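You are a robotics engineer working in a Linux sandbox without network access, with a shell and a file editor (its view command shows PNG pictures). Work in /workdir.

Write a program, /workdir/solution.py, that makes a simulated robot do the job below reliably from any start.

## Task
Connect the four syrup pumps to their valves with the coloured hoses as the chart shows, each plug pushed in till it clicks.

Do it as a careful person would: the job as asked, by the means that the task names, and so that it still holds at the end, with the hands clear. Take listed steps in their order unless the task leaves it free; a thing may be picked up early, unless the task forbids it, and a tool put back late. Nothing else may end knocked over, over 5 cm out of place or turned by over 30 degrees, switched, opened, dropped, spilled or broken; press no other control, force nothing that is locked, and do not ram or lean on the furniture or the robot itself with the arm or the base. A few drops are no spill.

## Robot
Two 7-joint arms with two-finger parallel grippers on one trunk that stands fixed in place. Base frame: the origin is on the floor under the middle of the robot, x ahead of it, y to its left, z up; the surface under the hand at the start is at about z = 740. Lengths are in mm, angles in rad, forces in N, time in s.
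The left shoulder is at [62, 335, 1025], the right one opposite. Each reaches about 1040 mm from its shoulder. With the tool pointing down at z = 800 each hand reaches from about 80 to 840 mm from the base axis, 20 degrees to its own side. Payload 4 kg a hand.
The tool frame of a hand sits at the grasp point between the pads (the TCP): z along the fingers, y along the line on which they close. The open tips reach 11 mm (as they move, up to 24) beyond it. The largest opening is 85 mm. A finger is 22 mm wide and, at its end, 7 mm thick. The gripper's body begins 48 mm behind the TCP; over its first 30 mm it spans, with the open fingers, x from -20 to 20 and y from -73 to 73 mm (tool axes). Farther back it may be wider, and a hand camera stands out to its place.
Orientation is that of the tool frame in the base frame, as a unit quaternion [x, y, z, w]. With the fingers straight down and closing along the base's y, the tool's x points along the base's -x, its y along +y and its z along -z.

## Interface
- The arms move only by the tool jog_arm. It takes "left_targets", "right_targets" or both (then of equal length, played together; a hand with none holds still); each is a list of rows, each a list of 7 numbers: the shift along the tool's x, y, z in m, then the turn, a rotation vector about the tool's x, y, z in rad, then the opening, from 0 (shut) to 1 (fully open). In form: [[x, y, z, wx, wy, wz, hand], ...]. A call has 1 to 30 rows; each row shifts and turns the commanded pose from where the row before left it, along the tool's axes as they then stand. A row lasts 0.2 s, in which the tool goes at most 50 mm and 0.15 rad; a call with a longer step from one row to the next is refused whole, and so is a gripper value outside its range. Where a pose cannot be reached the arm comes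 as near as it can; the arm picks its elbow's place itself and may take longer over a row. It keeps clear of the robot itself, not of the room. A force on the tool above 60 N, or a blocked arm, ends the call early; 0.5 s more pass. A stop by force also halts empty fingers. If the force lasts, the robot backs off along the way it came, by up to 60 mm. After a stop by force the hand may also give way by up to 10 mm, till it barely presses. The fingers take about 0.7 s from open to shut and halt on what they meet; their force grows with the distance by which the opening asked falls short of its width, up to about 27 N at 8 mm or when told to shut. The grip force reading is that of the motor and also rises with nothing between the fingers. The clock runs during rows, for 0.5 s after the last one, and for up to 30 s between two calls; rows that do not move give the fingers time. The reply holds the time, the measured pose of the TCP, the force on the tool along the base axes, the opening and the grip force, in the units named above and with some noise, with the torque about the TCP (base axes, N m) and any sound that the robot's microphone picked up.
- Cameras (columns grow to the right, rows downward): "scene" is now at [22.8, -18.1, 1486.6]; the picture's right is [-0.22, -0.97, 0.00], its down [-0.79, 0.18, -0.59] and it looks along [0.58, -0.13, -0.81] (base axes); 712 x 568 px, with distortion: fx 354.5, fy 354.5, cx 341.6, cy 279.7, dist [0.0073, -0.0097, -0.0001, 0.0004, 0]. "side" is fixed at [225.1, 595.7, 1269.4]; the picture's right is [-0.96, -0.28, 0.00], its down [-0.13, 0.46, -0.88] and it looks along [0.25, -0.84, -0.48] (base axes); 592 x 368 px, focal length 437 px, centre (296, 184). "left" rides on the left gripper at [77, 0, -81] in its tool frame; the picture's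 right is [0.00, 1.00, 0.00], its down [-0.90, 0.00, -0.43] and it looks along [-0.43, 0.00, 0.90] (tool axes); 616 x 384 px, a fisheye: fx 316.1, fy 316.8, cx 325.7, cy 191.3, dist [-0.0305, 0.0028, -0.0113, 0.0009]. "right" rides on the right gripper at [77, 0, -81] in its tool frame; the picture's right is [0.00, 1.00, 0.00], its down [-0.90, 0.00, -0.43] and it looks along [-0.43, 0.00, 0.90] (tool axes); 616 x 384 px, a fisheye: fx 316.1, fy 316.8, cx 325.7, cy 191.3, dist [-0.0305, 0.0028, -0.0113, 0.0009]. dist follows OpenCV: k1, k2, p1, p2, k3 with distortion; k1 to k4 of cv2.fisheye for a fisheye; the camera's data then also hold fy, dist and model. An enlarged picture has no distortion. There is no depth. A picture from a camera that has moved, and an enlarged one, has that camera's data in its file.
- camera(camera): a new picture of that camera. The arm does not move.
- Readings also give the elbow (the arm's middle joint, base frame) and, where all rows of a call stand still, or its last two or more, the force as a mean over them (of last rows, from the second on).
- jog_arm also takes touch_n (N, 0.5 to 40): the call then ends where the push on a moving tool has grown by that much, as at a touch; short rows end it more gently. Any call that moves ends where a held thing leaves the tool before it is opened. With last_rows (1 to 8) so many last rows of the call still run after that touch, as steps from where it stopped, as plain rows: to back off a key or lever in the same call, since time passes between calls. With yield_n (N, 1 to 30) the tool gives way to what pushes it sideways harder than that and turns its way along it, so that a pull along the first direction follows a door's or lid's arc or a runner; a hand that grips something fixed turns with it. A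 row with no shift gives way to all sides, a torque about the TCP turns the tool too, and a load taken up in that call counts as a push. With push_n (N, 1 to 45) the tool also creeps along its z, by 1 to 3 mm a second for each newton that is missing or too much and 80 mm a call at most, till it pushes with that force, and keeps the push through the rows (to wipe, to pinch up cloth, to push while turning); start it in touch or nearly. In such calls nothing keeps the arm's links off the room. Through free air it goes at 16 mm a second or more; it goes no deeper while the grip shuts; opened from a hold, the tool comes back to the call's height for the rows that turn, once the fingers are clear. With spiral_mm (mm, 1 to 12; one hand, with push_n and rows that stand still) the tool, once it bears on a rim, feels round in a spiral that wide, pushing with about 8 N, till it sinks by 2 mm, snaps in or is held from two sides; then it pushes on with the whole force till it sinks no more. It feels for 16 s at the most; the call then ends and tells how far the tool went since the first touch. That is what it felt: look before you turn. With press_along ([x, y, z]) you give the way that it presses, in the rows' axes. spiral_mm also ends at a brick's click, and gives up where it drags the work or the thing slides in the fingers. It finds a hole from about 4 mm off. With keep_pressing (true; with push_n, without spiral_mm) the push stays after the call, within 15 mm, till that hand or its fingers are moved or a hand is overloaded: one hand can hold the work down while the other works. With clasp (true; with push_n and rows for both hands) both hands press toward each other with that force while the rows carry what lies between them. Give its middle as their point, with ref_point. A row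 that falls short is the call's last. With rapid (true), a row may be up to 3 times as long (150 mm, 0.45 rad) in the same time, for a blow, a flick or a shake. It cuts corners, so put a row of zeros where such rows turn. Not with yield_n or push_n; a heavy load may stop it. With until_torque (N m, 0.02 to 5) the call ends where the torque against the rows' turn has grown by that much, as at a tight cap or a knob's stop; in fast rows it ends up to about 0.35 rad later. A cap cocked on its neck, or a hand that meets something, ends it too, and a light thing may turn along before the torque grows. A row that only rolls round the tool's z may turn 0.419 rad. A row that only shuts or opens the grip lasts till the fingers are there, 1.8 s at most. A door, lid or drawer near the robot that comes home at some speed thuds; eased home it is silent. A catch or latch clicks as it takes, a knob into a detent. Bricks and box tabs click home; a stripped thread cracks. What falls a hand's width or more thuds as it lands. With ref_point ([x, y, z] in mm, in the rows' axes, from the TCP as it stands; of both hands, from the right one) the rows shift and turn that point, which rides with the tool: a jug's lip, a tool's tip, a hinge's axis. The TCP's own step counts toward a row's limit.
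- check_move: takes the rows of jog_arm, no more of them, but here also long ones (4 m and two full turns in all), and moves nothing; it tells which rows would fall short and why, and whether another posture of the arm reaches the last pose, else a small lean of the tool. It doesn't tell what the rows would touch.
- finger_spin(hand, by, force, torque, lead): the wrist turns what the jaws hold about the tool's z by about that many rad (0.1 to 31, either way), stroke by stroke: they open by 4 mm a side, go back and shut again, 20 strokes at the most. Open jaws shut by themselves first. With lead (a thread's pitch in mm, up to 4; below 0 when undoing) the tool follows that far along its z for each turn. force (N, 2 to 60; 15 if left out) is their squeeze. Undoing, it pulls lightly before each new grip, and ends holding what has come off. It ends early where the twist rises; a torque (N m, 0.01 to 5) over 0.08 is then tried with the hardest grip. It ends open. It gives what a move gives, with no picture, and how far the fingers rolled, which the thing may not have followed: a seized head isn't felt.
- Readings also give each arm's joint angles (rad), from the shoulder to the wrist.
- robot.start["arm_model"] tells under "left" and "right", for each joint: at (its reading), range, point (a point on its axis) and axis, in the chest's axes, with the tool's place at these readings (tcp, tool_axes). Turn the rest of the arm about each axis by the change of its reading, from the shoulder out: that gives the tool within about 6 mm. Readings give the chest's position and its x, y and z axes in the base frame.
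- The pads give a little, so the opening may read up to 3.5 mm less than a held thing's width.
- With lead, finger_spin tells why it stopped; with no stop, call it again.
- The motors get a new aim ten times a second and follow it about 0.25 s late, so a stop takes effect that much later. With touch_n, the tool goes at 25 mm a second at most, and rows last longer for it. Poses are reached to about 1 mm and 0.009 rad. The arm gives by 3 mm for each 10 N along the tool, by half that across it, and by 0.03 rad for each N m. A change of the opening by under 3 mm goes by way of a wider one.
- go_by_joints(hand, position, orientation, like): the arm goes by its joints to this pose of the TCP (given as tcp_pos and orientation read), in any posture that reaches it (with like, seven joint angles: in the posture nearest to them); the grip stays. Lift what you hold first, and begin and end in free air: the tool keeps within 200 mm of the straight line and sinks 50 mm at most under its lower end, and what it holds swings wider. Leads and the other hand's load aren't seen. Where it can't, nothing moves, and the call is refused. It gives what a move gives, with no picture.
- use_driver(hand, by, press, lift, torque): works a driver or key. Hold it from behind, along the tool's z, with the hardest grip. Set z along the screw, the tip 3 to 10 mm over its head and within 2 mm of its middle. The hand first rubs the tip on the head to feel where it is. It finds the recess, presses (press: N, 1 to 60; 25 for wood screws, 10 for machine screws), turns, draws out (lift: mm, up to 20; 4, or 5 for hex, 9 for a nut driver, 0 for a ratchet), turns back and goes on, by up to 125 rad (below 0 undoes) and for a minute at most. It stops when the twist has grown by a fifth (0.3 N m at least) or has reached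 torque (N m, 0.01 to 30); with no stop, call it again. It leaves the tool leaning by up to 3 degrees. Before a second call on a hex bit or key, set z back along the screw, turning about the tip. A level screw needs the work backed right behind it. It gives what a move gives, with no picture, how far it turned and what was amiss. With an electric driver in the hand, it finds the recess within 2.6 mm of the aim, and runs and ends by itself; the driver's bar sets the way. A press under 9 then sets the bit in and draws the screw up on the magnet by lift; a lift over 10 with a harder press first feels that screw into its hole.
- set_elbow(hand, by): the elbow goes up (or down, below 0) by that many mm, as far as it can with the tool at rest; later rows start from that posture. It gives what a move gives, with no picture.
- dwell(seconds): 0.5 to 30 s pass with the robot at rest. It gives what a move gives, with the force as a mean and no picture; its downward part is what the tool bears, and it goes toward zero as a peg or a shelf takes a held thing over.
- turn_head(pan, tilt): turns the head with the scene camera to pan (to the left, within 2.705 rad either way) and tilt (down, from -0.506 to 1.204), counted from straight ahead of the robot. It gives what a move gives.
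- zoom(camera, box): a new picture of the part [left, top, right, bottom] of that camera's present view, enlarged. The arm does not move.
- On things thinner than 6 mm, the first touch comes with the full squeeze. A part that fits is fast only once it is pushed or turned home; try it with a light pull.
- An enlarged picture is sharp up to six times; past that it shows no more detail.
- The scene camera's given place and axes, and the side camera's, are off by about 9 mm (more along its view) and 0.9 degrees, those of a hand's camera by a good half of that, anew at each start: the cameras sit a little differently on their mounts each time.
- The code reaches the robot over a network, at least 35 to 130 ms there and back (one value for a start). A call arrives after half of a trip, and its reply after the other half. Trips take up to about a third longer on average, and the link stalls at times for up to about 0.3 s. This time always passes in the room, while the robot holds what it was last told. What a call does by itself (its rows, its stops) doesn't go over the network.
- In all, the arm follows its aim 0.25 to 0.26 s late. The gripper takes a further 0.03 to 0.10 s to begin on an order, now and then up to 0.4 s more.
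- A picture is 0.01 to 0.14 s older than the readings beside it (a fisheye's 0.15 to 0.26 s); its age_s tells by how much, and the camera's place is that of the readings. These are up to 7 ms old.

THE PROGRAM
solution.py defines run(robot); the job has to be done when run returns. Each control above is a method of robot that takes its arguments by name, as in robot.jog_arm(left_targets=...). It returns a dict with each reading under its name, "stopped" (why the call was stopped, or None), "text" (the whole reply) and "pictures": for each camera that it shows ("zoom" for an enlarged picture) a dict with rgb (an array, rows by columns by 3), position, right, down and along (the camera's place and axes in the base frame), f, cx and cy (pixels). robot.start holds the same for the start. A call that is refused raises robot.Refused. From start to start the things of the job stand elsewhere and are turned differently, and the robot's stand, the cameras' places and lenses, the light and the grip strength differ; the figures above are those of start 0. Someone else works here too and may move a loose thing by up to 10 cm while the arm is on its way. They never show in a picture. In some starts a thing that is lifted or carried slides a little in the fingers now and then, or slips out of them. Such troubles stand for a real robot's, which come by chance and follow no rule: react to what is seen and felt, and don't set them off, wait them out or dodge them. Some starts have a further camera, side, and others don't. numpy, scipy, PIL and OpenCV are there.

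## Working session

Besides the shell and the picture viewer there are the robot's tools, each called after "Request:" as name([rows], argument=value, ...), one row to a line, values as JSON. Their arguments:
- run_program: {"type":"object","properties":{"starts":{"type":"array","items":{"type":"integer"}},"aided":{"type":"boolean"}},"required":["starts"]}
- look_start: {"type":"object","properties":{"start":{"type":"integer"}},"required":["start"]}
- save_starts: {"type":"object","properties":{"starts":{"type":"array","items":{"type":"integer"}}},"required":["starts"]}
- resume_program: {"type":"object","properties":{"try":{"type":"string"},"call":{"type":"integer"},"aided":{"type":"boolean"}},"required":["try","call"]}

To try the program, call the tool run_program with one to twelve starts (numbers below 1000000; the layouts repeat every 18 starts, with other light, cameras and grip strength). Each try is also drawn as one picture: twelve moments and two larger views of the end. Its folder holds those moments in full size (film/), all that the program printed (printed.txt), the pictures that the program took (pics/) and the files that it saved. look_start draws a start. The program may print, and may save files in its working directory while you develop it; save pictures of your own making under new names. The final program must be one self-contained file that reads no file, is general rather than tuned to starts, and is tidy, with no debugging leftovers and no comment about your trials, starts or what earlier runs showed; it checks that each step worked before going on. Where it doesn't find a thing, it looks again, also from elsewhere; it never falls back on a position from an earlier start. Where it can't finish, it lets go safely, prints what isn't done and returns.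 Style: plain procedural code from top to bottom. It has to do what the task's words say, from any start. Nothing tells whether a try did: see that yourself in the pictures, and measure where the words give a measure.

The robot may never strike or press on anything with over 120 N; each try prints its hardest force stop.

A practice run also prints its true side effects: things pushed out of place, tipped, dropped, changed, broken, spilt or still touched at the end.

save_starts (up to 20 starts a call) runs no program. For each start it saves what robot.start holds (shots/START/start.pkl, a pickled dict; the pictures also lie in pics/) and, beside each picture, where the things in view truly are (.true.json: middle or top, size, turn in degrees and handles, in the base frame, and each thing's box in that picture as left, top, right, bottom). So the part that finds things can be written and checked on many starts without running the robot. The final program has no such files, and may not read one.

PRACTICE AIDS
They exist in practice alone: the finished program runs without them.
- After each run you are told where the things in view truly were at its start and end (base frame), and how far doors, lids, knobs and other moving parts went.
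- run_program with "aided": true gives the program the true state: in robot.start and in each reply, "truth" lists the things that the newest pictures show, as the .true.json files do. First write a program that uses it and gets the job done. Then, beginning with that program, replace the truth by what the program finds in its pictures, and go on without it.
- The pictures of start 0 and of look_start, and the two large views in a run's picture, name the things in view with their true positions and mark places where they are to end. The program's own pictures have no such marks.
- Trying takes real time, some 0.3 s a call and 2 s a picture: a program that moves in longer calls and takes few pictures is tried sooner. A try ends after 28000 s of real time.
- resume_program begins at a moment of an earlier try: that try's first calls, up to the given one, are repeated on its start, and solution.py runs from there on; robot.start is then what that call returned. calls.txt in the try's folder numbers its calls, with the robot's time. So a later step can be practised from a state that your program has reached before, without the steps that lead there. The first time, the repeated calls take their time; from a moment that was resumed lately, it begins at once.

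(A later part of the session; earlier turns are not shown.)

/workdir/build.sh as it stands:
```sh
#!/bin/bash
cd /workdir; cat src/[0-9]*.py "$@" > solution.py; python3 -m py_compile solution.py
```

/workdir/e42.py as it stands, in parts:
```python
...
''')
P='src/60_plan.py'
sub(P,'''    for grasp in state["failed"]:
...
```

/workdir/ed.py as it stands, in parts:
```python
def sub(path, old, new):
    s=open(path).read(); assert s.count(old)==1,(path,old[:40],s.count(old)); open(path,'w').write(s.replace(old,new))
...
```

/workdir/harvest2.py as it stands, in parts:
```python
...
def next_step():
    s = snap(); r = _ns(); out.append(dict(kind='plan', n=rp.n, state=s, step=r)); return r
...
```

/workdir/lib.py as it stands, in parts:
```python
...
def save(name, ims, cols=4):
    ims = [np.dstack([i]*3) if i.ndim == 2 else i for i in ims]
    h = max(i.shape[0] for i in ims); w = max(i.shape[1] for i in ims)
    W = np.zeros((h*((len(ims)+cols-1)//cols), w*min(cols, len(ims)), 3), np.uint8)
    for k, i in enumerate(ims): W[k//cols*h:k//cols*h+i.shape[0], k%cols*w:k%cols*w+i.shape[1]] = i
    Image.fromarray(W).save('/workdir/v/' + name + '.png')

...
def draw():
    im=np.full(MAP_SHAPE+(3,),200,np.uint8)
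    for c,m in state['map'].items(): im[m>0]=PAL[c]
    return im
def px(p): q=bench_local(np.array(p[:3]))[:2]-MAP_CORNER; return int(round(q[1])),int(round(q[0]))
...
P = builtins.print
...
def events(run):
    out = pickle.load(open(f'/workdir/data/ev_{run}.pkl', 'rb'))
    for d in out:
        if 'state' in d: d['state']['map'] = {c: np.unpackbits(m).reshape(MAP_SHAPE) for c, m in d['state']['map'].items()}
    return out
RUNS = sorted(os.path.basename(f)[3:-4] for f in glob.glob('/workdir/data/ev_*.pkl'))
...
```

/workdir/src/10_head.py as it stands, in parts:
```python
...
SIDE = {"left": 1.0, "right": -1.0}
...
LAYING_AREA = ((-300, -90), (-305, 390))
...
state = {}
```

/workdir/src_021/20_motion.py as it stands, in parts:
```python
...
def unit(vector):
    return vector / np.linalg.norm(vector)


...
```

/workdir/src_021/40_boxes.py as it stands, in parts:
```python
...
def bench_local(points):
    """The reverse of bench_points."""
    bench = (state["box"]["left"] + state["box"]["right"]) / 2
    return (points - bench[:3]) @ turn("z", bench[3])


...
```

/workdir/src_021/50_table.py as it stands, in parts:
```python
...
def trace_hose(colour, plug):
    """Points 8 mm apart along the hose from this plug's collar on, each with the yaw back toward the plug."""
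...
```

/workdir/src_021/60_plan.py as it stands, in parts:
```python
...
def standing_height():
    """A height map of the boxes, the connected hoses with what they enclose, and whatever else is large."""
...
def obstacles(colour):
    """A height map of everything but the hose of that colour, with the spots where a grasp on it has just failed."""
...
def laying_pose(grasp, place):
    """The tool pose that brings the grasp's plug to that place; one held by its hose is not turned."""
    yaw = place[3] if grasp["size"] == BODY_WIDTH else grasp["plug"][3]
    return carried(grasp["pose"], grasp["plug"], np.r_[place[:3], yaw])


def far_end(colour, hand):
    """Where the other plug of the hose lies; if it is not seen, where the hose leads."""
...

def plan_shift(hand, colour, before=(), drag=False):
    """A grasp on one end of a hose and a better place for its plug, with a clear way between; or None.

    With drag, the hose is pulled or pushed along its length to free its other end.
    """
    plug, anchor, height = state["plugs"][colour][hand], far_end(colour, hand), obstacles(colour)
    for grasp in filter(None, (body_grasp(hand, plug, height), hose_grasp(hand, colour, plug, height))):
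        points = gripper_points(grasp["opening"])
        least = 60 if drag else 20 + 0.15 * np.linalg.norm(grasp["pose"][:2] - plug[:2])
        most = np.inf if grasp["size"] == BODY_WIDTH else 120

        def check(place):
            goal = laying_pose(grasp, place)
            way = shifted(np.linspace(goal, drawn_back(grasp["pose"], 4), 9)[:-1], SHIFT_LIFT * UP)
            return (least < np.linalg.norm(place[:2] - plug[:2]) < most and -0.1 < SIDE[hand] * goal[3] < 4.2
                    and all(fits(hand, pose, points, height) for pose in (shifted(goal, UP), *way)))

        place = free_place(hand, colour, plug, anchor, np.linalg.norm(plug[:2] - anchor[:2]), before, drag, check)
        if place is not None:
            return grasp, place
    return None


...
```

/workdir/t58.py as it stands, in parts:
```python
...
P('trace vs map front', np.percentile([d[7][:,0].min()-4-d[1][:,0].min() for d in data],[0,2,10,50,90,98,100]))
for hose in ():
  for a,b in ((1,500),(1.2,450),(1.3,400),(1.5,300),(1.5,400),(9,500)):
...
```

```bash
cd /workdir && cat src/70_handle.py src/90_main.py
```

```text
# ---------------------------------------------------------------- handling

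def hover(robot, colour, hands):
    """Look at these plugs of a hose from close above and note their exact places. False if one is not there."""
    plugs = state["plugs"][colour]
    for _ in range(3):
        goals = {hand: rest_pose(hand) for hand in HANDS}
        for hand in hands:
            yaw = SIDE[hand] * np.clip(SIDE[hand] * hand_yaw(hand, plugs[hand][3]), 0, 3.3)
            goals[hand] = reachable(hand, [*plugs[hand][:2], TABLE + 160, yaw, LEAN, 0])
        travel(robot, goals)
        seen = {hand: inspect_plug(robot, hand, colour, plugs[hand]) for hand in hands}
        if any(plug is None for plug in seen.values()):
            return False
        still = all(np.linalg.norm(seen[hand][:2] - plugs[hand][:2]) < 15 for hand in hands)
        plugs.update(seen)
        if still:
            return True
    return False


def approach(robot, hand, grasp):
    """Come to a little above a planned grasp, with the fingers set for it. True if the hand got there."""
    state["opening"][hand] = grasp["opening"]
    travel(robot, {hand: reachable(hand, drawn_back(grasp["pose"], 135))})
    return move(robot, {hand: drawn_back(grasp["pose"], 55)}, step=25)


def last_look(robot, hand, colour, grasp):
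    """Fit a grasp on a plug to where the plug lies now. False if it has gone from there."""
    plug = grasp["plug"]
    seen = inspect_plug(robot, hand, colour, plug)
    if seen is None or np.linalg.norm(seen[:2] - plug[:2]) > 7 or abs(wrap(seen[3] - plug[3])) > 0.25:
        return False
    grasp.update(pose=carried(grasp["pose"], plug, seen), plug=seen)
    return True


def close_on(robot, hand, grasp):
    """Go down on a grasp, feeling for anything in the way, and shut the fingers. True if they hold what they should."""
    pose = grasp["pose"]
    move(robot, {hand: drawn_back(pose, 26)}, step=15)
    move(robot, {hand: pose}, step=3, touch_n=4)
    if (pose[:3] - measured(hand)[0]) @ tool_axes(*pose[3:])[:, 2] > 4.5:
        return False
    set_grip(robot, {hand: 0})
    place, axes = measured(hand)
    state["held"][hand] = dict(middle=axes.T @ (grasp["plug"][:3] - place) * [1, 0, 1], lean=pose[4])
    grasp["pose"] = state["aim"][hand].copy()
    return abs(width(hand) - grasp["size"]) < 4


def take(robot, hand, colour, grasp):
    """Take a lying hose by a planned grasp. True if it is held."""
    return (approach(robot, hand, grasp)
            and (grasp["size"] == HOSE_WIDTH or last_look(robot, hand, colour, grasp))
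            and close_on(robot, hand, grasp))


def let_go(robot, hands):
    """Open the fingers a little, draw them out and go up."""
    aim = state["aim"]
    set_grip(robot, {hand: max(width(hand), HOSE_WIDTH) + 10 if hand in state["held"] else state["opening"][hand]
                     for hand in hands})
    for hand in hands:
        state["held"].pop(hand, None)
    low = [hand for hand in hands if aim[hand][2] < TABLE + 150]
    if low:
        move(robot, {hand: drawn_back(aim[hand], 30) for hand in low}, step=10)
        move(robot, {hand: reachable(hand, drawn_back(aim[hand], TABLE + 190 - aim[hand][2])) for hand in low})


def set_down(robot, goals):
    """Lower what the hands hold to these poses, gently, and let go."""
    move(robot, {hand: shifted(goal, SHIFT_LIFT * UP) for hand, goal in goals.items()}, step=15)
    for hand, goal in goals.items():
        move(robot, {hand: shifted(goal, UP)}, step=3, touch_n=3)
    let_go(robot, list(goals))


def shift_end(robot, colour, hand, **how):
    """Move one end of a hose to a place where its plug can be taken well."""
    plan = hover(robot, colour, [hand]) and plan_shift(hand, colour, **how)
    if not plan:
        return
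    grasp, place = plan
    if take(robot, hand, colour, grasp) and move(robot, {hand: drawn_back(grasp["pose"], SHIFT_LIFT)}, step=10):
        state["failed"].clear()
        set_down(robot, {hand: laying_pose(grasp, place)})
    else:
        state["failed"].append((colour, grasp))
        let_go(robot, [hand])


def pose_for_plug(hand, middle, yaw):
    """The tool pose that has the held plug level, its body's middle there and its nose toward yaw."""
    held = state["held"][hand]
    return np.r_[middle - tool_axes(yaw, held["lean"]) @ held["middle"], yaw, held["lean"], 0.0]


def pose_at_socket(hand, colour, gap, above=0.0):
    """The tool pose that has the held plug's nose that far before its socket."""
    yaw = state["box"][hand][3]
    return pose_for_plug(hand, socket_of(colour, hand) - (gap + NOSE_TIP) * heading(yaw) + above * UP, yaw)


def carry(robot, goals, step=25.0):
    """Move the hands that hold the plugs; False if they did not get there or one has lost its plug."""
    arrived = move(robot, {hand: reachable(hand, goal) for hand, goal in goals.items()}, step=step)
    return arrived and all(holding(hand) for hand in goals)


def bring_over(robot, colour):
    """Lift the hose by both plugs, draw it out from under the connected ones and bend it to its sockets."""
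    aim = state["aim"]
    if not carry(robot, {hand: drawn_back(aim[hand], 35) for hand in HANDS}, 12):
        return False
    places = np.array([bench_local(aim[hand][:3]) for hand in HANDS])
    depth = max([100] + [loop_depth(other) + 25 for other in state["connected"]])
    places[:, 0] = np.maximum(places[:, 0] + min(0, -depth - places[:, 0].max()), -depth - 60)
    places[:, 2] = 150
    drawn_out = {hand: np.r_[bench_points(place), aim[hand][3], LEAN, 0] for hand, place in zip(HANDS, places)}
    return (carry(robot, drawn_out)
            and carry(robot, {hand: pose_at_socket(hand, colour, 35, 80) for hand in HANDS})
            and carry(robot, {hand: pose_at_socket(hand, colour, 16) for hand in HANDS}, 15))


def lay_down(robot, colour):
    """Put the hose back on the table, stretched out, with the hands that still hold it."""
    aim, hands = state["aim"], [hand for hand in state["held"] if width(hand) > HOSE_WIDTH / 2]
    lost = [hand for hand in state["held"] if not holding(hand)]
    print(f"The {colour} hose goes back on the table" + ("; a plug has slipped from the fingers." if lost else "."))
    for hand in HANDS:
        if hand not in hands:
            let_go(robot, [hand])
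            rest(robot, [hand])
    if not hands:
        return
    ends = {hand: np.r_[bench_points([-250, side * PLUG_SPAN / 2, BODY_WIDTH / 2]), side * np.pi / 2]
            for hand, side in SIDE.items()}
    for hand in hands:
        place = free_place(hand, colour, ends[hand], ends[other_hand(hand)], PLUG_SPAN, drag=hand == hands[0])
        ends[hand] = ends[hand] if place is None else place
    goals = {hand: pose_for_plug(hand, ends[hand][:3], hand_yaw(hand, ends[hand][3])) for hand in hands}
    back = -20 * heading(state["box"]["left"][3])
    carry(robot, {hand: shifted(aim[hand], back + max(0, TABLE + 150 - aim[hand][2]) * UP) for hand in hands})
    if len(hands) == 1:
        # From high up the free end hangs over the table, and the hose is paid out from there.
        hand = hands[0]
        high = bench_points([bench_local(ends[hand][:3])[0], SIDE[hand] * 160, 350])
        carry(robot, {hand: np.r_[high, goals[hand][3:]]}, 20)
    carry(robot, {hand: shifted(goal, 90 * UP) for hand, goal in goals.items()}, 20)
    set_down(robot, goals)


# ---------------------------------------------------------------- plugging in

def line_up(robot, hand, colour, trim):
    """Bring the nose, level but for trim, just before its socket by a picture that shows both. True if it is there."""
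    socket, aside = socket_of(colour, hand), heading(state["box"][hand][3] + np.pi / 2)
    way = pose_at_socket(hand, colour, 16) - state["aim"][hand]
    if np.linalg.norm(way[:3]) > 3 or np.abs(way[3:]).max() > 0.03:
        move(robot, {hand: pose_at_socket(hand, colour, 16)}, step=6)
    view = inspect_held(robot, hand, [socket + 12 * UP, socket - 12 * UP])
    if view is None or state["held"][hand]["lean"] < LEAST_LEAN:
        return False
    seen = find_socket(view, hand, socket)
    across = 0.0 if seen is None else (seen - socket) @ aside - state["held"][hand]["aside"]
    goal = shifted(pose_at_socket(hand, colour, 5), across * aside)
    goal = pivoted(goal, socket, goal[3:] + [0, trim, 0])
    return carry(robot, {hand: goal}, 5) and np.linalg.norm(measured(hand)[0] - goal[:3]) < 4


def slide(robot, hand, colour, depth, step, **options):
    """Move the held plug along its socket's axis till the nose is asked to be that deep. True if nothing stopped it."""
    inward, aim = heading(state["box"][hand][3]), state["aim"][hand]
    way = depth - nose_depth(hand, colour) - (aim[:3] - measured(hand)[0]) @ inward
    return move(robot, {hand: shifted(aim, way * inward)}, step=step, **options)


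def feel_for_socket(robot, hand, colour):
    """With the nose on the rim, feel round for the hole, then set the tool straight again."""
    angles, inward = state["aim"][hand][3:], heading(state["box"][hand][3])
    jog(robot, {hand: [[0] * 7] * 3}, push_n=12, spiral_mm=6, press_along=(measured(hand)[1].T @ inward).tolist())
    resync(hand)
    move(robot, {hand: pivoted(state["aim"][hand], socket_of(colour, hand), angles)})


def press_home(robot, hand, colour):
    """Push on, harder step by step. True if the plug clicked and then withstands a light pull."""
    for beyond in (5, 9, 13, 17):
        if "snap" in state["heard"]:
            break
        if not slide(robot, hand, colour, NOSE_LENGTH + beyond, 2, touch_n=24) or force(hand) > 23:
            break
    if "snap" not in state["heard"]:
        return False
    clicked = nose_depth(hand, colour)
    slide(robot, hand, colour, clicked - 1, 2)
    if slide(robot, hand, colour, clicked - 6, 0.5, touch_n=3):
        return False
    # The click comes a little before the plug's stop, so it is pressed the rest of the way.
    slide(robot, hand, colour, clicked + 10, 1, touch_n=16)
    slide(robot, hand, colour, nose_depth(hand, colour) + 0.5, 3)
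    return "pop" not in state["heard"]


def push_in(robot, hand, colour):
    """Push the held plug into its socket. True once it has clicked; if not, it is drawn back out."""
    for trim in (0.0, 0.0, 0.05, -0.05):
        if not line_up(robot, hand, colour, trim):
            break
        state["heard"] = ""
        slide(robot, hand, colour, 9, 2, touch_n=6)
        if nose_depth(hand, colour) < 5:
            feel_for_socket(robot, hand, colour)
        if press_home(robot, hand, colour):
            return True
        slide(robot, hand, colour, -16, 4)
    return False


def plug_in(robot, colour):
    """Push in both plugs, held before their sockets, and let go. If one fails, none is left in and they stay held."""
    for number, hand in enumerate(HANDS):
        if not all(map(holding, HANDS)) or not push_in(robot, hand, colour):
            for seated in HANDS[:number]:
                slide(robot, seated, colour, -16, 3)
            return
    state["heard"] = ""
    let_go(robot, HANDS)
    state["connected"].add(colour)
    state["setbacks"] = dict.fromkeys(COLOURS, 0)
    print(f"The {colour} hose has clicked in at both ends.")


def connect(robot, colour):
    """Take a hose by both plugs and plug it in."""
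    if not hover(robot, colour, HANDS):
        return
    height = obstacles(colour)
    grasps = {hand: firm_grasp(hand, state["plugs"][colour][hand], height) for hand in HANDS}
    for hand, grasp in grasps.items():
        if grasp is None:
            shift_end(robot, colour, hand)
            return
    for hand, grasp in grasps.items():
        if not take(robot, hand, colour, grasp) or inspect_held(robot, hand, lying=True) is None:
            state["failed"].append((colour, grasp))
            let_go(robot, HANDS)
            return
    state["failed"].clear()
    if bring_over(robot, colour):
        plug_in(robot, colour)


def reconnect(robot, colour, gaps):
    """Take a hose that has come loose by the plugs still at their sockets, pull them out and start on it afresh."""
    print(f"The {colour} hose is not fully in.")
    rest(robot, HANDS)
    for hand, gap in gaps.items():
        yaw = state["box"][hand][3]
        plug = np.r_[socket_of(colour, hand) - (gap + BODY_LENGTH / 2) * heading(yaw), yaw]
        grasp = grasp_at(hand, plug, plug[:3] - 5 * heading(yaw), yaw, LEAN)
        if not approach(robot, hand, grasp) or not close_on(robot, hand, grasp):
            let_go(robot, HANDS)
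            return
    state["connected"].discard(colour)
    for hand in gaps:
        slide(robot, hand, colour, -16, 3)
    plug_in(robot, colour)


def find_loose(robot):
    """Look at the connected hoses. Returns one that is not fully in, with the gaps of its plugs by hand, or None.

    A plug that seems to stand off or to be missing gets a second look from another place.
    """
    gaps, doubtful = {}, set()
    for hand in HANDS:
        gaps[hand], unseated = {}, set(state["connected"])
        for aside, height in ((0, 215), (SIDE[hand] * 50, 190)):
            if unseated:
                seen = gaps_at_sockets(robot, hand, aside, height)
                flush = np.clip(np.median([2.0, *seen.values()]), 0, 3.5)
                unseated -= {colour for colour, gap in seen.items() if gap <= flush + 3}
                gaps[hand].update(seen)
        doubtful |= unseated
    if not doubtful:
        return None
    colour = min(doubtful)
    return colour, {hand: gaps[hand][colour] for hand in HANDS if colour in gaps[hand]}


# ---------------------------------------------------------------- the job

def begin(robot):
    state.update(
        reply=robot.start,  # the newest readings
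        heard="",  # the sounds since they were last of interest
        aim={hand: np.zeros(6) for hand in HANDS},  # each tool's commanded pose
        opening={},  # each gripper's commanded opening
        lens={},  # each hand camera as given, in its tool's frame
        fix={hand: np.zeros(6) for hand in HANDS},  # the correction of each hand camera's mounting
        box={},  # the pose of the box that each hand serves
        lines=None,  # for each colour and hand, the socket that the chart names
        map={},  # for each colour, the cells of the table that show it
        plugs={colour: {} for colour in COLOURS},  # for each loose hose and hand, where the plug lies
        held={},  # for each hand that holds something, how the plug sits in its fingers
        connected=set(),  # the colours of the hoses that have clicked in
        failed=[],  # the grasps that have failed since something was last moved
        setbacks=dict.fromkeys(COLOURS, 0))  # the steps spent on each hose since one was last connected
    for hand in HANDS:
        resync(hand)
        place, axes = measured(hand)
        lens = view_of(robot.start["pictures"][hand], state["fix"][hand])
        state["lens"][hand] = dict(lens, origin=axes.T @ (lens["origin"] - place), axes=axes.T @ lens["axes"])
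        state["opening"][hand] = width(hand)


def work_on(robot, step, colour, **how):
    """Do one step with a hose. If it does not work out, the hose is laid back and the hands end empty."""
    with contextlib.suppress(robot.Refused):
        step(robot, colour, **how)
    if state["held"]:
        lay_down(robot, colour)
    state["setbacks"][colour] += colour in waiting()


def do_job(robot):
    """Returns None when all the hoses are connected and checked, or else what went wrong."""
    for hand in HANDS:
        take_posture(robot, hand)
    box_views = find_boxes(robot)
    if box_views is None:
        return "the sockets were not found"
    state["lines"] = study_chart(robot, box_views)
    if state["lines"] is None:
        return "the chart could not be read"
    centre_cameras(robot)
    idle = 0
    for _ in range(MOST_STEPS):
        if state["connected"] and (not waiting() or "pop" in state["heard"]):
            loose = find_loose(robot)
            if loose:
                work_on(robot, reconnect, loose[0], gaps=loose[1])
                continue
            if not waiting():
                return None
            state["heard"] = ""
        survey(robot, idle + sum(state["setbacks"].values()))
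        colour, shift = next_step() or (None, None)
        if shift:
            work_on(robot, shift_end, colour, **shift)
        elif colour:
            work_on(robot, connect, colour)
        else:
            idle += 1
            state["failed"].clear()
            if idle == MOST_IDLE_LOOKS:
                return "no plug was found that can be taken"
    return "the plugs could not all be pushed in"


def run(robot):
    begin(robot)
    try:
        trouble = do_job(robot)
    except robot.Refused as refusal:
        trouble = f"a move was refused ({refusal})"
    with contextlib.suppress(robot.Refused):
        if state["held"]:
            aim = state["aim"]
            set_down(robot, {hand: shifted(aim[hand], (TABLE + FINGER_TIP + 3 - aim[hand][2]) * UP)
                             for hand in state["held"]})
        rest(robot, HANDS)
    if trouble is None:
        print("All four hoses are connected.")
    else:
        print(f"Not done: {trouble}. Hoses not connected: {', '.join(waiting()) or 'none, but one may be loose'}.")
```

```bash
cd /workdir && cat src/20_motion.py; cat t55.py; cat dev_log.py; ls runs | tail -20; ls data
```

```text
# ---------------------------------------------------------------- moving

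def wrap(angle):
    return (angle + np.pi) % (2 * np.pi) - np.pi


def turn(axis, angle):
    return cv2.Rodrigues(np.eye(3)["xyz".index(axis)] * angle)[0]


def heading(yaw):
    return np.stack([np.cos(yaw), np.sin(yaw), np.zeros_like(yaw)], -1)


def unit(vector):
    return vector / np.linalg.norm(vector)


def other_hand(hand):
    return HANDS[hand == "left"]


def hand_yaw(hand, yaw):
    """The same yaw, counted through the outward side, to which this wrist turns freely."""
    return SIDE[hand] * (wrap(SIDE[hand] * yaw - 2.0) + 2.0)


def tool_axes(yaw, lean=0.0, roll=0.0):
    """The tool pointing down, its camera behind it along yaw; lean tips the fingers forward, roll to the left."""
    return turn("z", yaw) @ turn("x", roll) @ turn("y", np.pi - lean)


def shifted(pose, by):
    return pose + np.r_[by, 0, 0, 0]


def drawn_back(pose, by):
    """The pose moved back along the tool's own axis."""
    return shifted(pose, -by * tool_axes(*pose[3:])[:, 2])


def pivoted(pose, point, angles):
    """The pose turned to these angles about a point that rides with the tool."""
    return np.r_[point + tool_axes(*angles) @ tool_axes(*pose[3:]).T @ (pose[:3] - point), angles]


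def wrist_distance(hand, pose):
    return np.linalg.norm(drawn_back(pose, WRIST_BEHIND)[:3] - SHOULDER * [1, SIDE[hand], 1])


def reachable(hand, pose):
    """The pose, raised if the wrist would otherwise come too near the shoulder."""
    pose = np.array(pose, float)
    while wrist_distance(hand, pose) < WRIST_REACH[0]:
        pose[2] += 5
    return pose


def measured(hand):
    """The place and the axes of the tool by the newest readings."""
    reply = state["reply"]
    return np.array(reply[hand + "_tcp_pos"], float), Rotation.from_quat(reply[hand + "_orientation"]).as_matrix()


def force(hand):
    return np.linalg.norm(state["reply"][hand + "_wrist_force"])


def width(hand):
    return state["reply"][hand + "_grip_width"]


def resync(hand):
    """Take the measured pose for the commanded one, keeping count of whole turns."""
    place, axes = measured(hand)
    yaw, roll, tip = Rotation.from_matrix(axes @ turn("y", np.pi)).as_euler("ZXY")
    before = state["aim"][hand][3]
    state["aim"][hand] = np.r_[place, before + wrap(yaw - before), -tip, roll]


def jog(robot, rows, **options):
    """One jog_arm call; notes the reply and what was heard."""
    reply = robot.jog_arm(**{hand + "_targets": np.array(rows[hand]).tolist() for hand in rows}, **options)
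    state["reply"] = reply
    state["heard"] += " " + str(reply.get("heard") or "")
    return reply


def row_between(hand, start, end):
    back = tool_axes(*start[3:]).T
    spin = Rotation.from_matrix(back @ tool_axes(*end[3:])).as_rotvec()
    return [*(back @ (end - start)[:3] / 1000), *spin, min(1.0, state["opening"][hand] / FULL_OPENING)]


def move(robot, goals, step=40.0, **options):
    """Move hands together in straight lines to their goals, by at most step a row. True if they got there."""
    ways = {hand: goals[hand] - state["aim"][hand] for hand in goals}
    count = int(np.ceil(max(max(np.linalg.norm(way[:3]) / step, np.abs(way[3:]).sum() / 0.14, 1)
                            for way in ways.values())))
    rows = {}
    for hand, goal in goals.items():
        poses = [*np.linspace(state["aim"][hand], goal, count + 1), goal]
        rows[hand] = [row_between(hand, start, end) for start, end in zip(poses, poses[1:])]
    for first in range(0, count + 1, 30):
        stopped = jog(robot, {hand: rows[hand][first:first + 30] for hand in goals}, **options)["stopped"]
        for hand, goal in goals.items():
            state["aim"][hand] = goal - ways[hand] * max(0, count - first - 30) / count
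        if stopped:
            break
    arrived = not stopped
    for hand in goals:
        asked = state["aim"][hand]
        resync(hand)
        off = state["aim"][hand] - asked
        if not stopped and force(hand) > 3:
            # Under load the arm gives way, so the readings do not tell the commanded pose.
            state["aim"][hand] = asked
        elif stopped or np.linalg.norm(off[:3]) > 8 or np.abs(off[3:]).max() > 0.06:
            arrived = False
        else:
            state["aim"][hand] = asked + 0.3 * off
    return arrived


def set_grip(robot, openings):
    """Set the opening of each of these hands and give the fingers time."""
    state["opening"].update(openings)
    if jog(robot, {hand: [row_between(hand, *np.zeros((2, 6)))] * 3 for hand in openings})["stopped"]:
        for hand in openings:
            resync(hand)


def rest_pose(hand):
    return np.array([420.0, SIDE[hand] * 350.0, TABLE + 330.0, SIDE[hand] * 0.2, 0.0, 0.0])


def posture(hand, pose):
    """Joint angles with the elbow out, from which the wrist is free to turn between this pose and the sockets."""
    return np.array([-0.3, 0.5, -0.7, 1.5, 0.3, 1.3, 2.55 - SIDE[hand] * pose[3]])


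def take_posture(robot, hand):
    """From high in free air, go by the joints to the rest pose, with the elbow out."""
    pose = rest_pose(hand)
    orientation = Rotation.from_matrix(tool_axes(*pose[3:])).as_quat()
    with contextlib.suppress(robot.Refused):
        state["reply"] = robot.go_by_joints(hand=hand, position=pose[:3].tolist(), orientation=orientation.tolist(),
                                            like=posture(hand, pose).tolist())
        state["aim"][hand] = pose
        resync(hand)


def travel(robot, goals):
    """Move empty hands through free air. An elbow that swings over to the inside on the way is set right again."""
    move(robot, goals)
    for hand, goal in goals.items():
        joints = np.array(state["reply"][hand + "_joint angles"])
        if joints[1] < -0.1 or np.abs(joints - posture(hand, goal))[::2].max() > 1.7:
            move(robot, {hand: reachable(hand, shifted(goal, max(0, TABLE + 280 - goal[2]) * UP))})
            take_posture(robot, hand)
            move(robot, {hand: goal})


def rest(robot, hands):
    travel(robot, {hand: rest_pose(hand) for hand in hands})
from lib import *
tot={}
def extent(m):
    lab,n=ndimage.label(m); keep=[k for k in range(1,n+1) if (lab==k).sum()>250]
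    c=np.argwhere(np.isin(lab,keep))+MAP_CORNER
    c=c[(c[:,0]>-350)&(c[:,0]<0)&(c[:,1]<380)] if len(c) else c
    return (c[:,0].min(),c[:,1].min()) if len(c) else (0,0)
for r in RUNS:
    last={}; act=[]
    for d in events(r):
        if d['kind']=='plan':
            now={c:extent(d['state']['map'][c]) for c in COLOURS if c not in d['state']['connected']}
            a=' '.join(act) or 'none'
            for c,(x,y) in now.items():
                if (x<-318 and x<last.get(c,(0,0))[0]-8) or (y<-325 and y<last.get(c,(0,0))[1]-8): P(r,d['n'],c,last.get(c),'->',(x,y),a)
            key=' '.join(x.split(':')[0] for x in act); tot[key]=tot.get(key,0)+1
            last=now; act=[]
        elif d['kind']=='shift' and d['plan']: act.append(('body' if d['plan'][0]['size']>10 else 'hose')+('-drag' if d['how'].get('drag') else '')+':'+d['colour']+d['hand'][0])
        elif d['kind']=='lay_down': act.append(f"lay{len(d['hands'])}:"+d['colour'])
        elif d['kind']=='bring': act.append('bring:'+d['colour'])
P(tot)


# ================= development only =================
import pickle as _pickle, sys as _sys, time as _time
_T0 = _time.time()
np.set_printoptions(precision=1, suppress=True, linewidth=170)
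class _Log:
    def __init__(self, robot):
        self._r = robot; self.start = robot.start; self.Refused = robot.Refused; self._n = 0; self._f = open('log.txt', 'w'); self._rec = open('calls.pkl', 'wb')
        self._keep('start', {}, robot.start, '')
    def _keep(self, name, kw, r, who):
        r = dict(r); r.pop('text', None)
        r['pictures'] = {c: dict(p, rgb=cv2.imencode('.png', p['rgb'])[1]) for c, p in (r.get('pictures') or {}).items()}
        _pickle.dump((name, kw, r, who), self._rec); self._rec.flush()
    def __getattr__(self, name):
        def call(**kw):
            fr = _sys._getframe(1); who = []
            while fr and len(who) < 4 and fr.f_code.co_name != 'run':
                if fr.f_code.co_name not in ('jog', '<listcomp>', '<dictcomp>'): who.append(fr.f_code.co_name)
                fr = fr.f_back
            who = '<'.join(who)
            r = getattr(self._r, name)(**kw); self._n += 1
            self._keep(name, kw, r, who)
            s = f"{self._n} {name} [{who}] {({k: v for k, v in kw.items() if not k.endswith('_targets') and k not in ('orientation','like','position','press_along')}) or ''} wall {_time.time() - _T0:.0f}"
            for h in HANDS:
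                if h + '_tcp_pos' in r and (h + '_targets' in kw or kw.get('hand') == h):
                    e = Rotation.from_matrix(Rotation.from_quat(r[h + '_orientation']).as_matrix() @ turn('y', np.pi)).as_euler('ZXY', degrees=True)
                    s += f"\n     {r['clock']} {h[0]} {r[h+'_tcp_pos']} ylr {e[0]:.0f} {-e[2]:.0f} {e[1]:.0f} F {r[h+'_wrist_force']} w {r[h+'_grip_width']} g {r[h+'_grasp_force']} q {np.round(r[h+'_joint angles'],2).tolist()}"
            if r.get('stopped'): s += '\n     STOP ' + r['stopped']
            if r.get('heard'): s += '\n     HEARD ' + str(r['heard'])
            extra = [l for l in r['text'].split('\n') if not l.startswith(('left_', 'right_', 'clock', 'chest', 'head', 'left joints', 'right joints', 'stopped', 'heard', 'taken')) and 'it has an f' not in l]
            if extra: s += '\n     ' + str(extra)
            self._f.write(s + '\n'); self._f.flush()
            return r
        return call
_run = run
def run(robot):
    log = _Log(robot)
    global print
    import builtins
    def print(*a):
        (builtins.print(*a) if str(a[0]).startswith(('Not', 'All', '{')) else None); log._f.write('>> ' + ' '.join(map(str, a)) + '\n'); log._f.flush()
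    _run(log)
019_start362
019_start363
019_start364
019_start365
019_start366
019_start367
019_start368
020_start308
020_start312
020_start368
020_start369
021_start405
021_start406
021_start407
021_start408
021_start409
021_start410
021_start411
021_start412
021_start413
012_start0.pkl
012_start1.pkl
012_start10.pkl
012_start11.pkl
012_start2.pkl
012_start3.pkl
012_start4.pkl
012_start5.pkl
012_start6.pkl
012_start7.pkl
012_start8.pkl
012_start9.pkl
013_start2.pkl
013_start3.pkl
013_start6.pkl
013_start9.pkl
014_start12.pkl
014_start13.pkl
014_start14.pkl
014_start15.pkl
014_start17.pkl
014_start23.pkl
014_start25.pkl
014_start26.pkl
014_start27.pkl
015_start12.pkl
015_start18.pkl
015_start21.pkl
015_start23.pkl
015_start25.pkl
015_start31.pkl
015_start32.pkl
015_start33.pkl
015_start41.pkl
015_start42.pkl
015_start43.pkl
015_start45.pkl
016_start50.pkl
016_start51.pkl
016_start56.pkl
calib.pkl
ev_014_start12.pkl
ev_014_start13.pkl
ev_014_start14.pkl
ev_014_start15.pkl
ev_014_start16.pkl
ev_014_start17.pkl
ev_014_start22.pkl
ev_014_start23.pkl
ev_014_start24.pkl
ev_014_start25.pkl
ev_014_start26.pkl
ev_014_start27.pkl
ev_015_start12.pkl
ev_015_start18.pkl
ev_015_start21.pkl
ev_015_start23.pkl
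ev_015_start25.pkl
ev_015_start31.pkl
ev_015_start32.pkl
ev_015_start33.pkl
ev_015_start41.pkl
ev_015_start42.pkl
ev_015_start43.pkl
ev_015_start45.pkl
ev_016_start32.pkl
ev_016_start46.pkl
ev_016_start47.pkl
ev_016_start49.pkl
ev_016_start50.pkl
ev_016_start51.pkl
ev_016_start52.pkl
ev_016_start53.pkl
ev_016_start55.pkl
ev_016_start56.pkl
ev_016_start57.pkl
ev_016_start59.pkl
ev_017_start302.pkl
ev_017_start308.pkl
ev_017_start309.pkl
ev_017_start311.pkl
ev_017_start312.pkl
ev_017_start313.pkl
ev_020_start308.pkl
ev_020_start312.pkl
ev_020_start368.pkl
ev_020_start369.pkl
held.pkl
lying.pkl
noses.pkl
shifts.pkl
```

```bash
cd /workdir && cat ed.py && python3 - <<'EOF'
from ed import *
sub('src/60_plan.py', '''def plan_shift(hand, colour, before=(), drag=False):''', '''def stays_on_table(hose, along, start, goal):
    """Whether these points of a hose keep off the table's near edges when the fingers carry it from start to goal.

    A move along the hose carries all of it; a move across carries less of it the farther it is from the fingers.
    """
    way = (goal - start)[:3]
    lengthwise = way @ along * along
    share = np.clip(1.3 - np.linalg.norm(hose - start[:3], axis=1) / 400, 0, 1)
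    after = hose + lengthwise + np.outer(share, way - lengthwise)
    limit = np.minimum(bench_local(hose)[:, :2], np.min(LAYING_AREA, 1))
    return bool((bench_local(after)[:, :2] > limit - 5).all())


def plan_shift(hand, colour, before=(), drag=False):''')
sub('src/60_plan.py', '''    plug, anchor, height = state["plugs"][colour][hand], far_end(colour, hand), obstacles(colour)
''', '''    plug, anchor, height = state["plugs"][colour][hand], far_end(colour, hand), obstacles(colour)
    hose = np.vstack([np.vstack([end, trace_hose(colour, end)]) for end in state["plugs"][colour].values()])[:, :3]
''')
sub('src/60_plan.py', '''and -0.1 < SIDE[hand] * goal[3] < 4.2
''', '''and -0.1 < SIDE[hand] * goal[3] < 4.2
                    and stays_on_table(hose, unit(plug[:3] - anchor), grasp["pose"], goal)
''')
EOF
sed -i 's/^for hose in ():/for hose in (True,False):/; s/for a,b in (.*):$/for a,b in ((1.3,400),):/' t58.py && python3 t58.py
```

```text
def sub(path, old, new):
    s=open(path).read(); assert s.count(old)==1,(path,old[:40],s.count(old)); open(path,'w').write(s.replace(old,new))
def between(path, a, b, new):
    s=open(path).read(); i=s.index(a); j=len(s) if b is None else s.index(b,i); open(path,'w').write(s[:i]+new+s[j:])
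trace vs map front [-1.   -0.81 -0.24  1.96  7.99 10.03 11.29]
hose 1.3 400 [-50.43 -44.32  -8.26   9.49  35.06  46.84] y [-9.8  -5.62  2.61 45.97] [('016_start47:112', -173), ('014_start23:164', -261)]
body 1.3 400 [-37.03 -14.16  -9.09   0.73  30.13 106.38] y [-25.36  -8.82   0.02  12.5 ] [('016_start51:69', -91), ('015_start33:64', -96)]
plug follow: d, lateral asked, share
[(40, 1.1), (41, 1.0), (41, 1.1), (42, 1.1), (49, 1.0), (57, 1.1), (57, 1.2), (73, 1.1), (74, 1.2), (89, 1.0), (97, 1.1), (97, 1.1), (97, 1.2), (97, 2.2), (105, 1.0), (105, 1.2), (105, 1.4), (113, 1.2), (121, 0.9), (144, 1.1), (152, 1.0), (167, 0.9), (174, 0.9), (174, 0.9), (174, 1.0), (176, 0.2), (180, 0.4), (183, 0.7), (204, 0.4), (205, 0.2), (205, 0.3), (206, 0.4), (211, 0.4), (212, 0.3), (219, 0.2), (219, 0.2), (220, 0.1), (251, -0.0), (256, 0.5), (270, 0.2), (288, -0.1), (299, 0.4)]
```

```bash
cd /workdir && nproc && cat > t59.py <<'EOF'
from lib import *
import copy, time, multiprocessing as mp
_s = stays_on_table
def one(r):
    global stays_on_table
    out=[]
    for d in events(r):
        if d['kind']!='plan': continue
        res=[]
        for f in (lambda *a: True, _s):
            stays_on_table=f
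            state.update(copy.deepcopy(d['state'])); t=time.time(); st=next_step(); t=time.time()-t
            pl=None
            if st and st[1]:
                g,p=plan_shift(colour=st[0],**st[1]); pl=('hose' if g['size']<10 else 'body', np.round(bench_local(p[:3])[:2]).astype(int).tolist(), np.round(bench_local(g['plug'][:3])[:2]).astype(int).tolist())
            res.append((None if st is None else (st[0], st[1] and (st[1]['hand'],st[1].get('drag',False))),pl,round(t,1)))
        out.append((r,d['n'],res))
    return out
with mp.Pool(4) as p:
    al=sum(p.map(one,RUNS),[])
ch=[a for a in al if a[2][0][:2]!=a[2][1][:2]]
P(len(al),len(ch),'max t',max(a[2][0][2] for a in al),max(a[2][1][2] for a in al))
for r,n,(a,b) in ch: P(r,n,a[0],a[1],'=>',b[0] if b[0]!=a[0] else '',b[1] and b[1][:2],b[2])
EOF
OMP_NUM_THREADS=1 timeout 570 python3 t59.py
```

```text
2multiprocessing.pool.RemoteTraceback: 
"""
Traceback (most recent call last):
  File "/workdir/t59.py", line 12, in one
    state.update(copy.deepcopy(d['state'])); t=time.time(); st=next_step(); t=time.time()-t
                                                               ~~~~~~~~~^^
  File "<string>", line 1209, in next_step
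  File "<string>", line 1120, in plan_shift
  File "<string>", line 960, in obstacles
KeyError: 'failed'
"""

The above exception was the direct cause of the following exception:

Traceback (most recent call last):
  File "/workdir/t59.py", line 20, in <module>
    al=sum(p.map(one,RUNS),[])
           ~~~~~^^^^^^^^^^
KeyError: 'failed'
```

```bash
cd /workdir && sed -i "s/state.update(copy.deepcopy(d\['state'\])); t=/state['failed']=[]; state.update(copy.deepcopy(d['state'])); t=/; s/mp.Pool(4)/mp.Pool(2)/" t59.py && time OMP_NUM_THREADS=1 timeout 1500 python3 t59.py
```

```text
404 0 max t 3.5 3.7
real	7m1.950s
user	11m23.880s
sys	1m3.152s
```

```bash
cd /workdir && sed -i "s/^import copy, time/import lib, copy, time/; s/            stays_on_table=f/            lib.stays_on_table=f/; s/if d\['kind'\]!='plan': continue/if d['kind']!='plan' or not d['step'] or not d['step'][1]: continue/" t59.py && time OMP_NUM_THREADS=1 timeout 570 python3 t59.py
```

```text
188 25 max t 2.6 3.6
014_start14 122 ('green', ('right', False)) ('hose', [-276, -75], [-227, -116]) =>  ('hose', [-228, -161]) 1.6
014_start14 179 ('green', ('left', True)) ('body', [-196, 281], [-154, 387]) =>  ('body', [-94, 387]) 0.8
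014_start14 212 ('green', ('right', False)) ('hose', [-296, -59], [-245, -111]) =>  ('hose', [-222, -219]) 1.2
014_start14 241 ('brown', ('right', False)) ('hose', [-280, -69], [-265, -97]) =>  ('hose', [-278, -65]) 0.7
014_start15 45 ('red', ('right', True)) ('body', [-268, -297], [-89, -236]) =>  ('body', [-256, -301]) 1.8
014_start23 469 ('yellow', ('left', False)) ('hose', [-214, 133], [-139, 117]) =>  ('hose', [-196, 211]) 0.9
014_start23 508 ('yellow', ('left', False)) ('hose', [-216, 115], [-149, 102]) =>  ('hose', [-192, 149]) 0.9
014_start23 513 ('yellow', ('left', False)) ('hose', [-218, 125], [-148, 104]) =>  ('hose', [-186, 217]) 1.0
014_start23 552 ('yellow', ('left', False)) ('hose', [-198, 193], [-133, 171]) =>  ('hose', [-164, 247]) 0.9
014_start27 211 ('red', ('left', False)) ('hose', [-220, 191], [-137, 179]) =>  ('hose', [-198, 221]) 1.0
014_start27 227 ('red', ('left', False)) ('hose', [-222, 187], [-153, 172]) =>  ('hose', [-164, 261]) 1.0
015_start32 117 ('yellow', ('left', False)) ('body', [-224, 155], [-122, 130]) =>  ('body', [-230, 157]) 2.1
015_start32 151 ('green', ('right', False)) ('body', [-286, -53], [-201, -72]) =>  ('body', [-152, -93]) 1.4
015_start32 337 ('yellow', ('left', False)) ('body', [-300, 199], [-243, 185]) =>  ('body', [-164, 247]) 0.9
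015_start32 352 ('yellow', ('left', False)) ('body', [-300, 185], [-239, 189]) =>  ('body', [-164, 247]) 1.0
015_start33 45 ('red', ('right', True)) ('body', [-268, -297], [-103, -234]) =>  ('body', [-264, -303]) 2.5
016_start32 151 ('green', ('right', False)) ('hose', [-280, -97], [-218, -110]) =>  ('hose', [-232, -225]) 1.3
016_start32 170 ('green', ('left', True)) ('body', [-298, 301], [-147, 392]) =>  ('body', [-92, 363]) 0.8
016_start50 167 ('green', ('right', False)) ('hose', [-282, -101], [-219, -107]) =>  ('hose', [-202, -179]) 0.9
016_start51 50 ('red', ('right', True)) ('body', [-268, -297], [-95, -238]) =>  ('body', [-258, -305]) 2.2
016_start51 84 ('red', ('left', False)) ('hose', [-114, 179], [-59, 190]) =>  ('hose', [-102, 189]) 2.0
017_start302 166 ('green', ('right', False)) ('hose', [-286, -95], [-228, -109]) =>  ('hose', [-242, -203]) 1.5
017_start302 185 ('green', ('left', True)) ('body', [-290, 331], [-151, 400]) =>  ('body', [-90, 381]) 0.9
017_start311 193 ('red', ('left', False)) ('hose', [-92, 237], [-52, 131]) => ('red', ('right', True)) ('body', [-90, -249]) 3.6
017_start313 34 ('yellow', ('left', False)) ('hose', [-90, 157], [-29, 233]) =>  ('hose', [-90, 227]) 2.7
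real	5m52.093s
user	9m19.144s
sys	0m49.321s
```

```bash
cd /workdir && cat > t60.py <<'EOF'
from lib import *
import lib, copy
_s = stays_on_table
ims=[]
for a in sys.argv[1:]:
    r,n=a.split(':')
    d=[d for d in events(r) if d['kind']=='plan' and d['n']==int(n)][0]
    state['failed']=[]; state.update(copy.deepcopy(d['state']))
    im=draw(); im[(standing_height()>1)&(im[...,0]==200)&(im[...,1]==200)]=150
    im[55]=0; im[:,100]=0
    for f,col in ((lambda *a: True,(0,0,255)), (_s,(255,0,255))):
        lib.stays_on_table=f
        state.update(copy.deepcopy(d['state'])); st=next_step()
        if st and st[1]:
            g,p=plan_shift(colour=st[0],**st[1]); goal=laying_pose(g,p)
            cv2.arrowedLine(im,px(g['plug']),px(p),col,2); cv2.arrowedLine(im,px(g['pose']),px(goal),col,1)
    im=np.ascontiguousarray(im[::-1,::-1][80:,60:940]); cv2.putText(im,a,(10,20),0,0.6,(0,0,0),2); ims.append(im)
save('s',ims,2)
EOF
python3 t60.py 016_start50:167 017_start302:166 017_start302:185 015_start32:151 014_start23:469 014_start27:211
```

```text
(no output)
```

View /workdir/v/s.png

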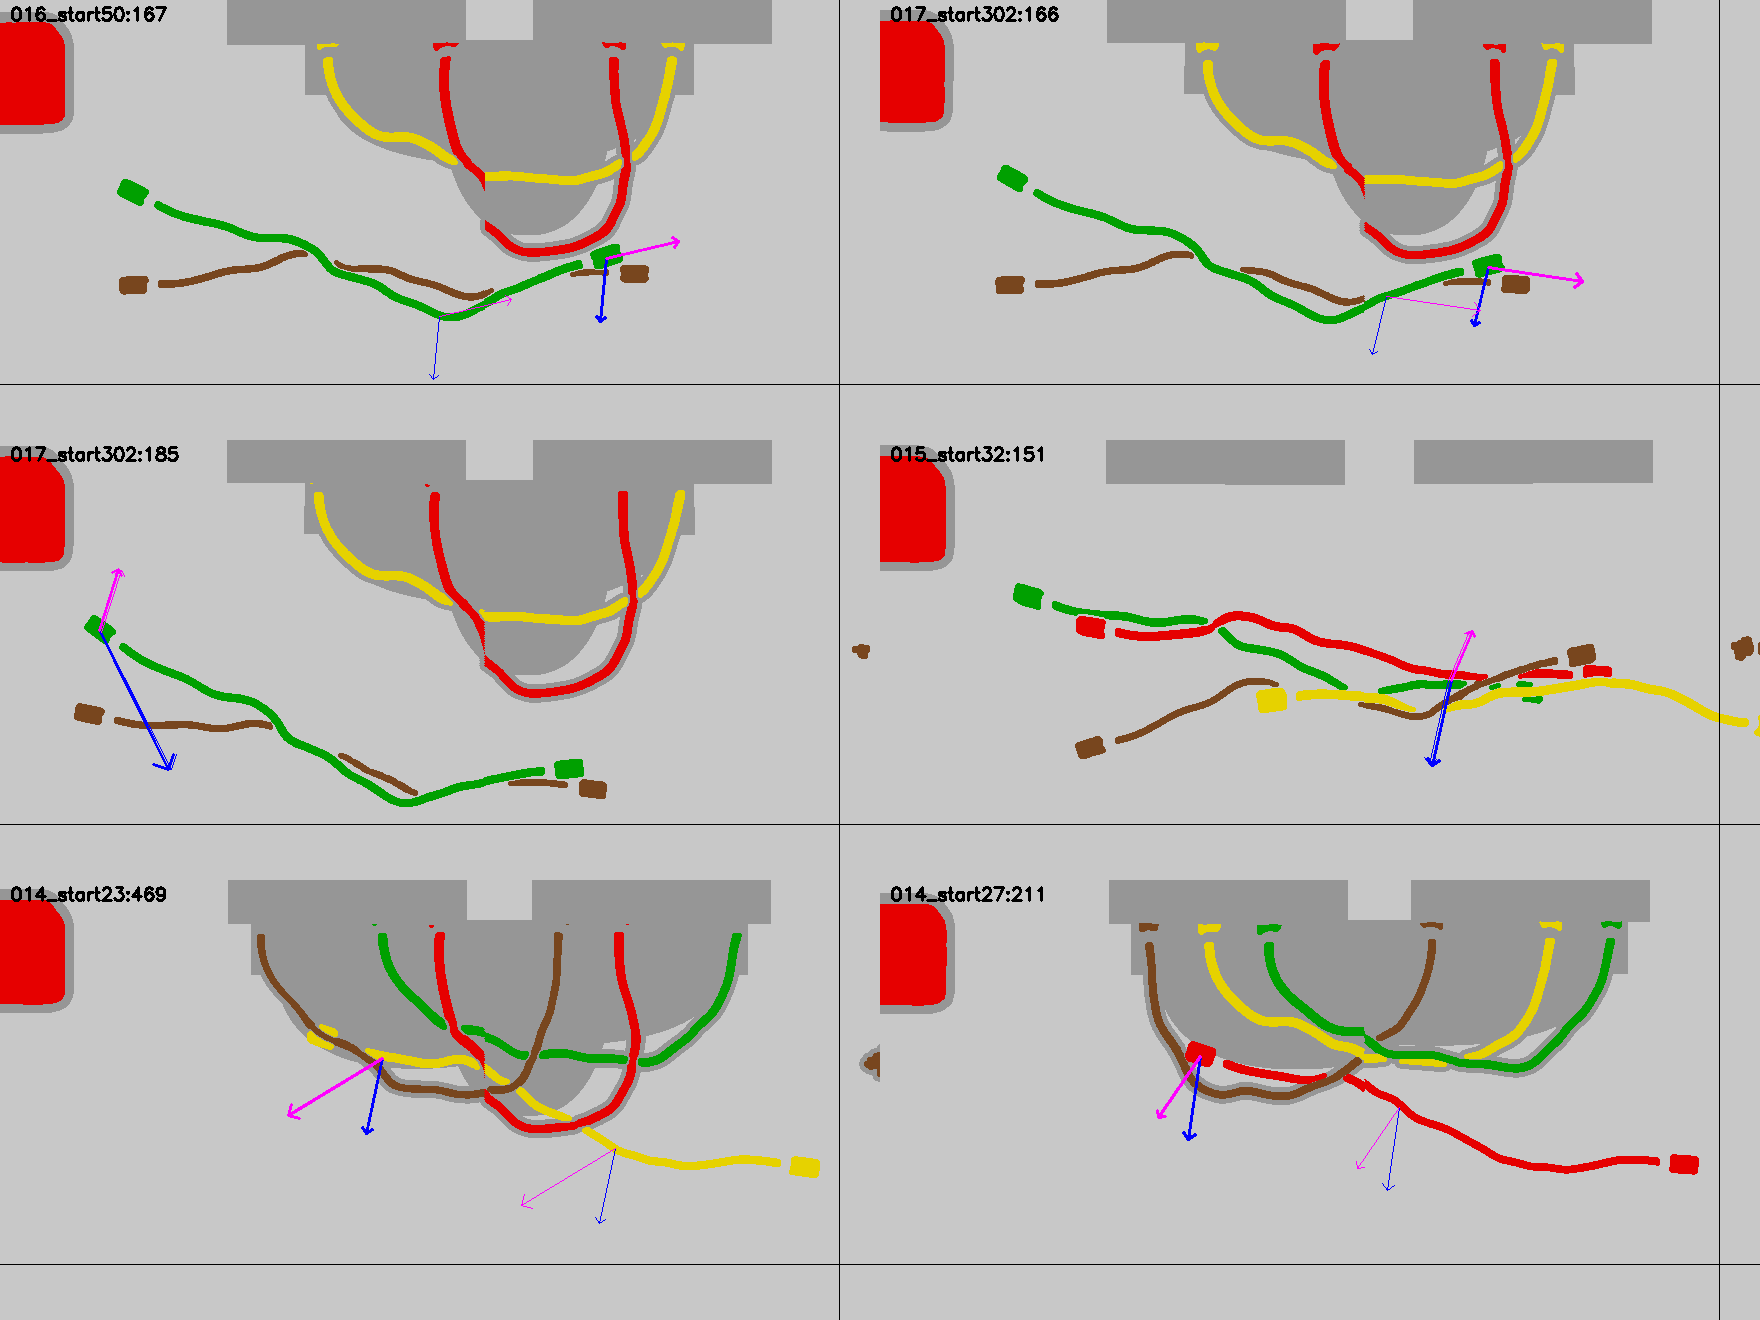

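```bash
cd /workdir && cp -r src src_022 && ./build.sh dev_log.py && awk 'length>120' src/*.py
```

```text
(no output)
```

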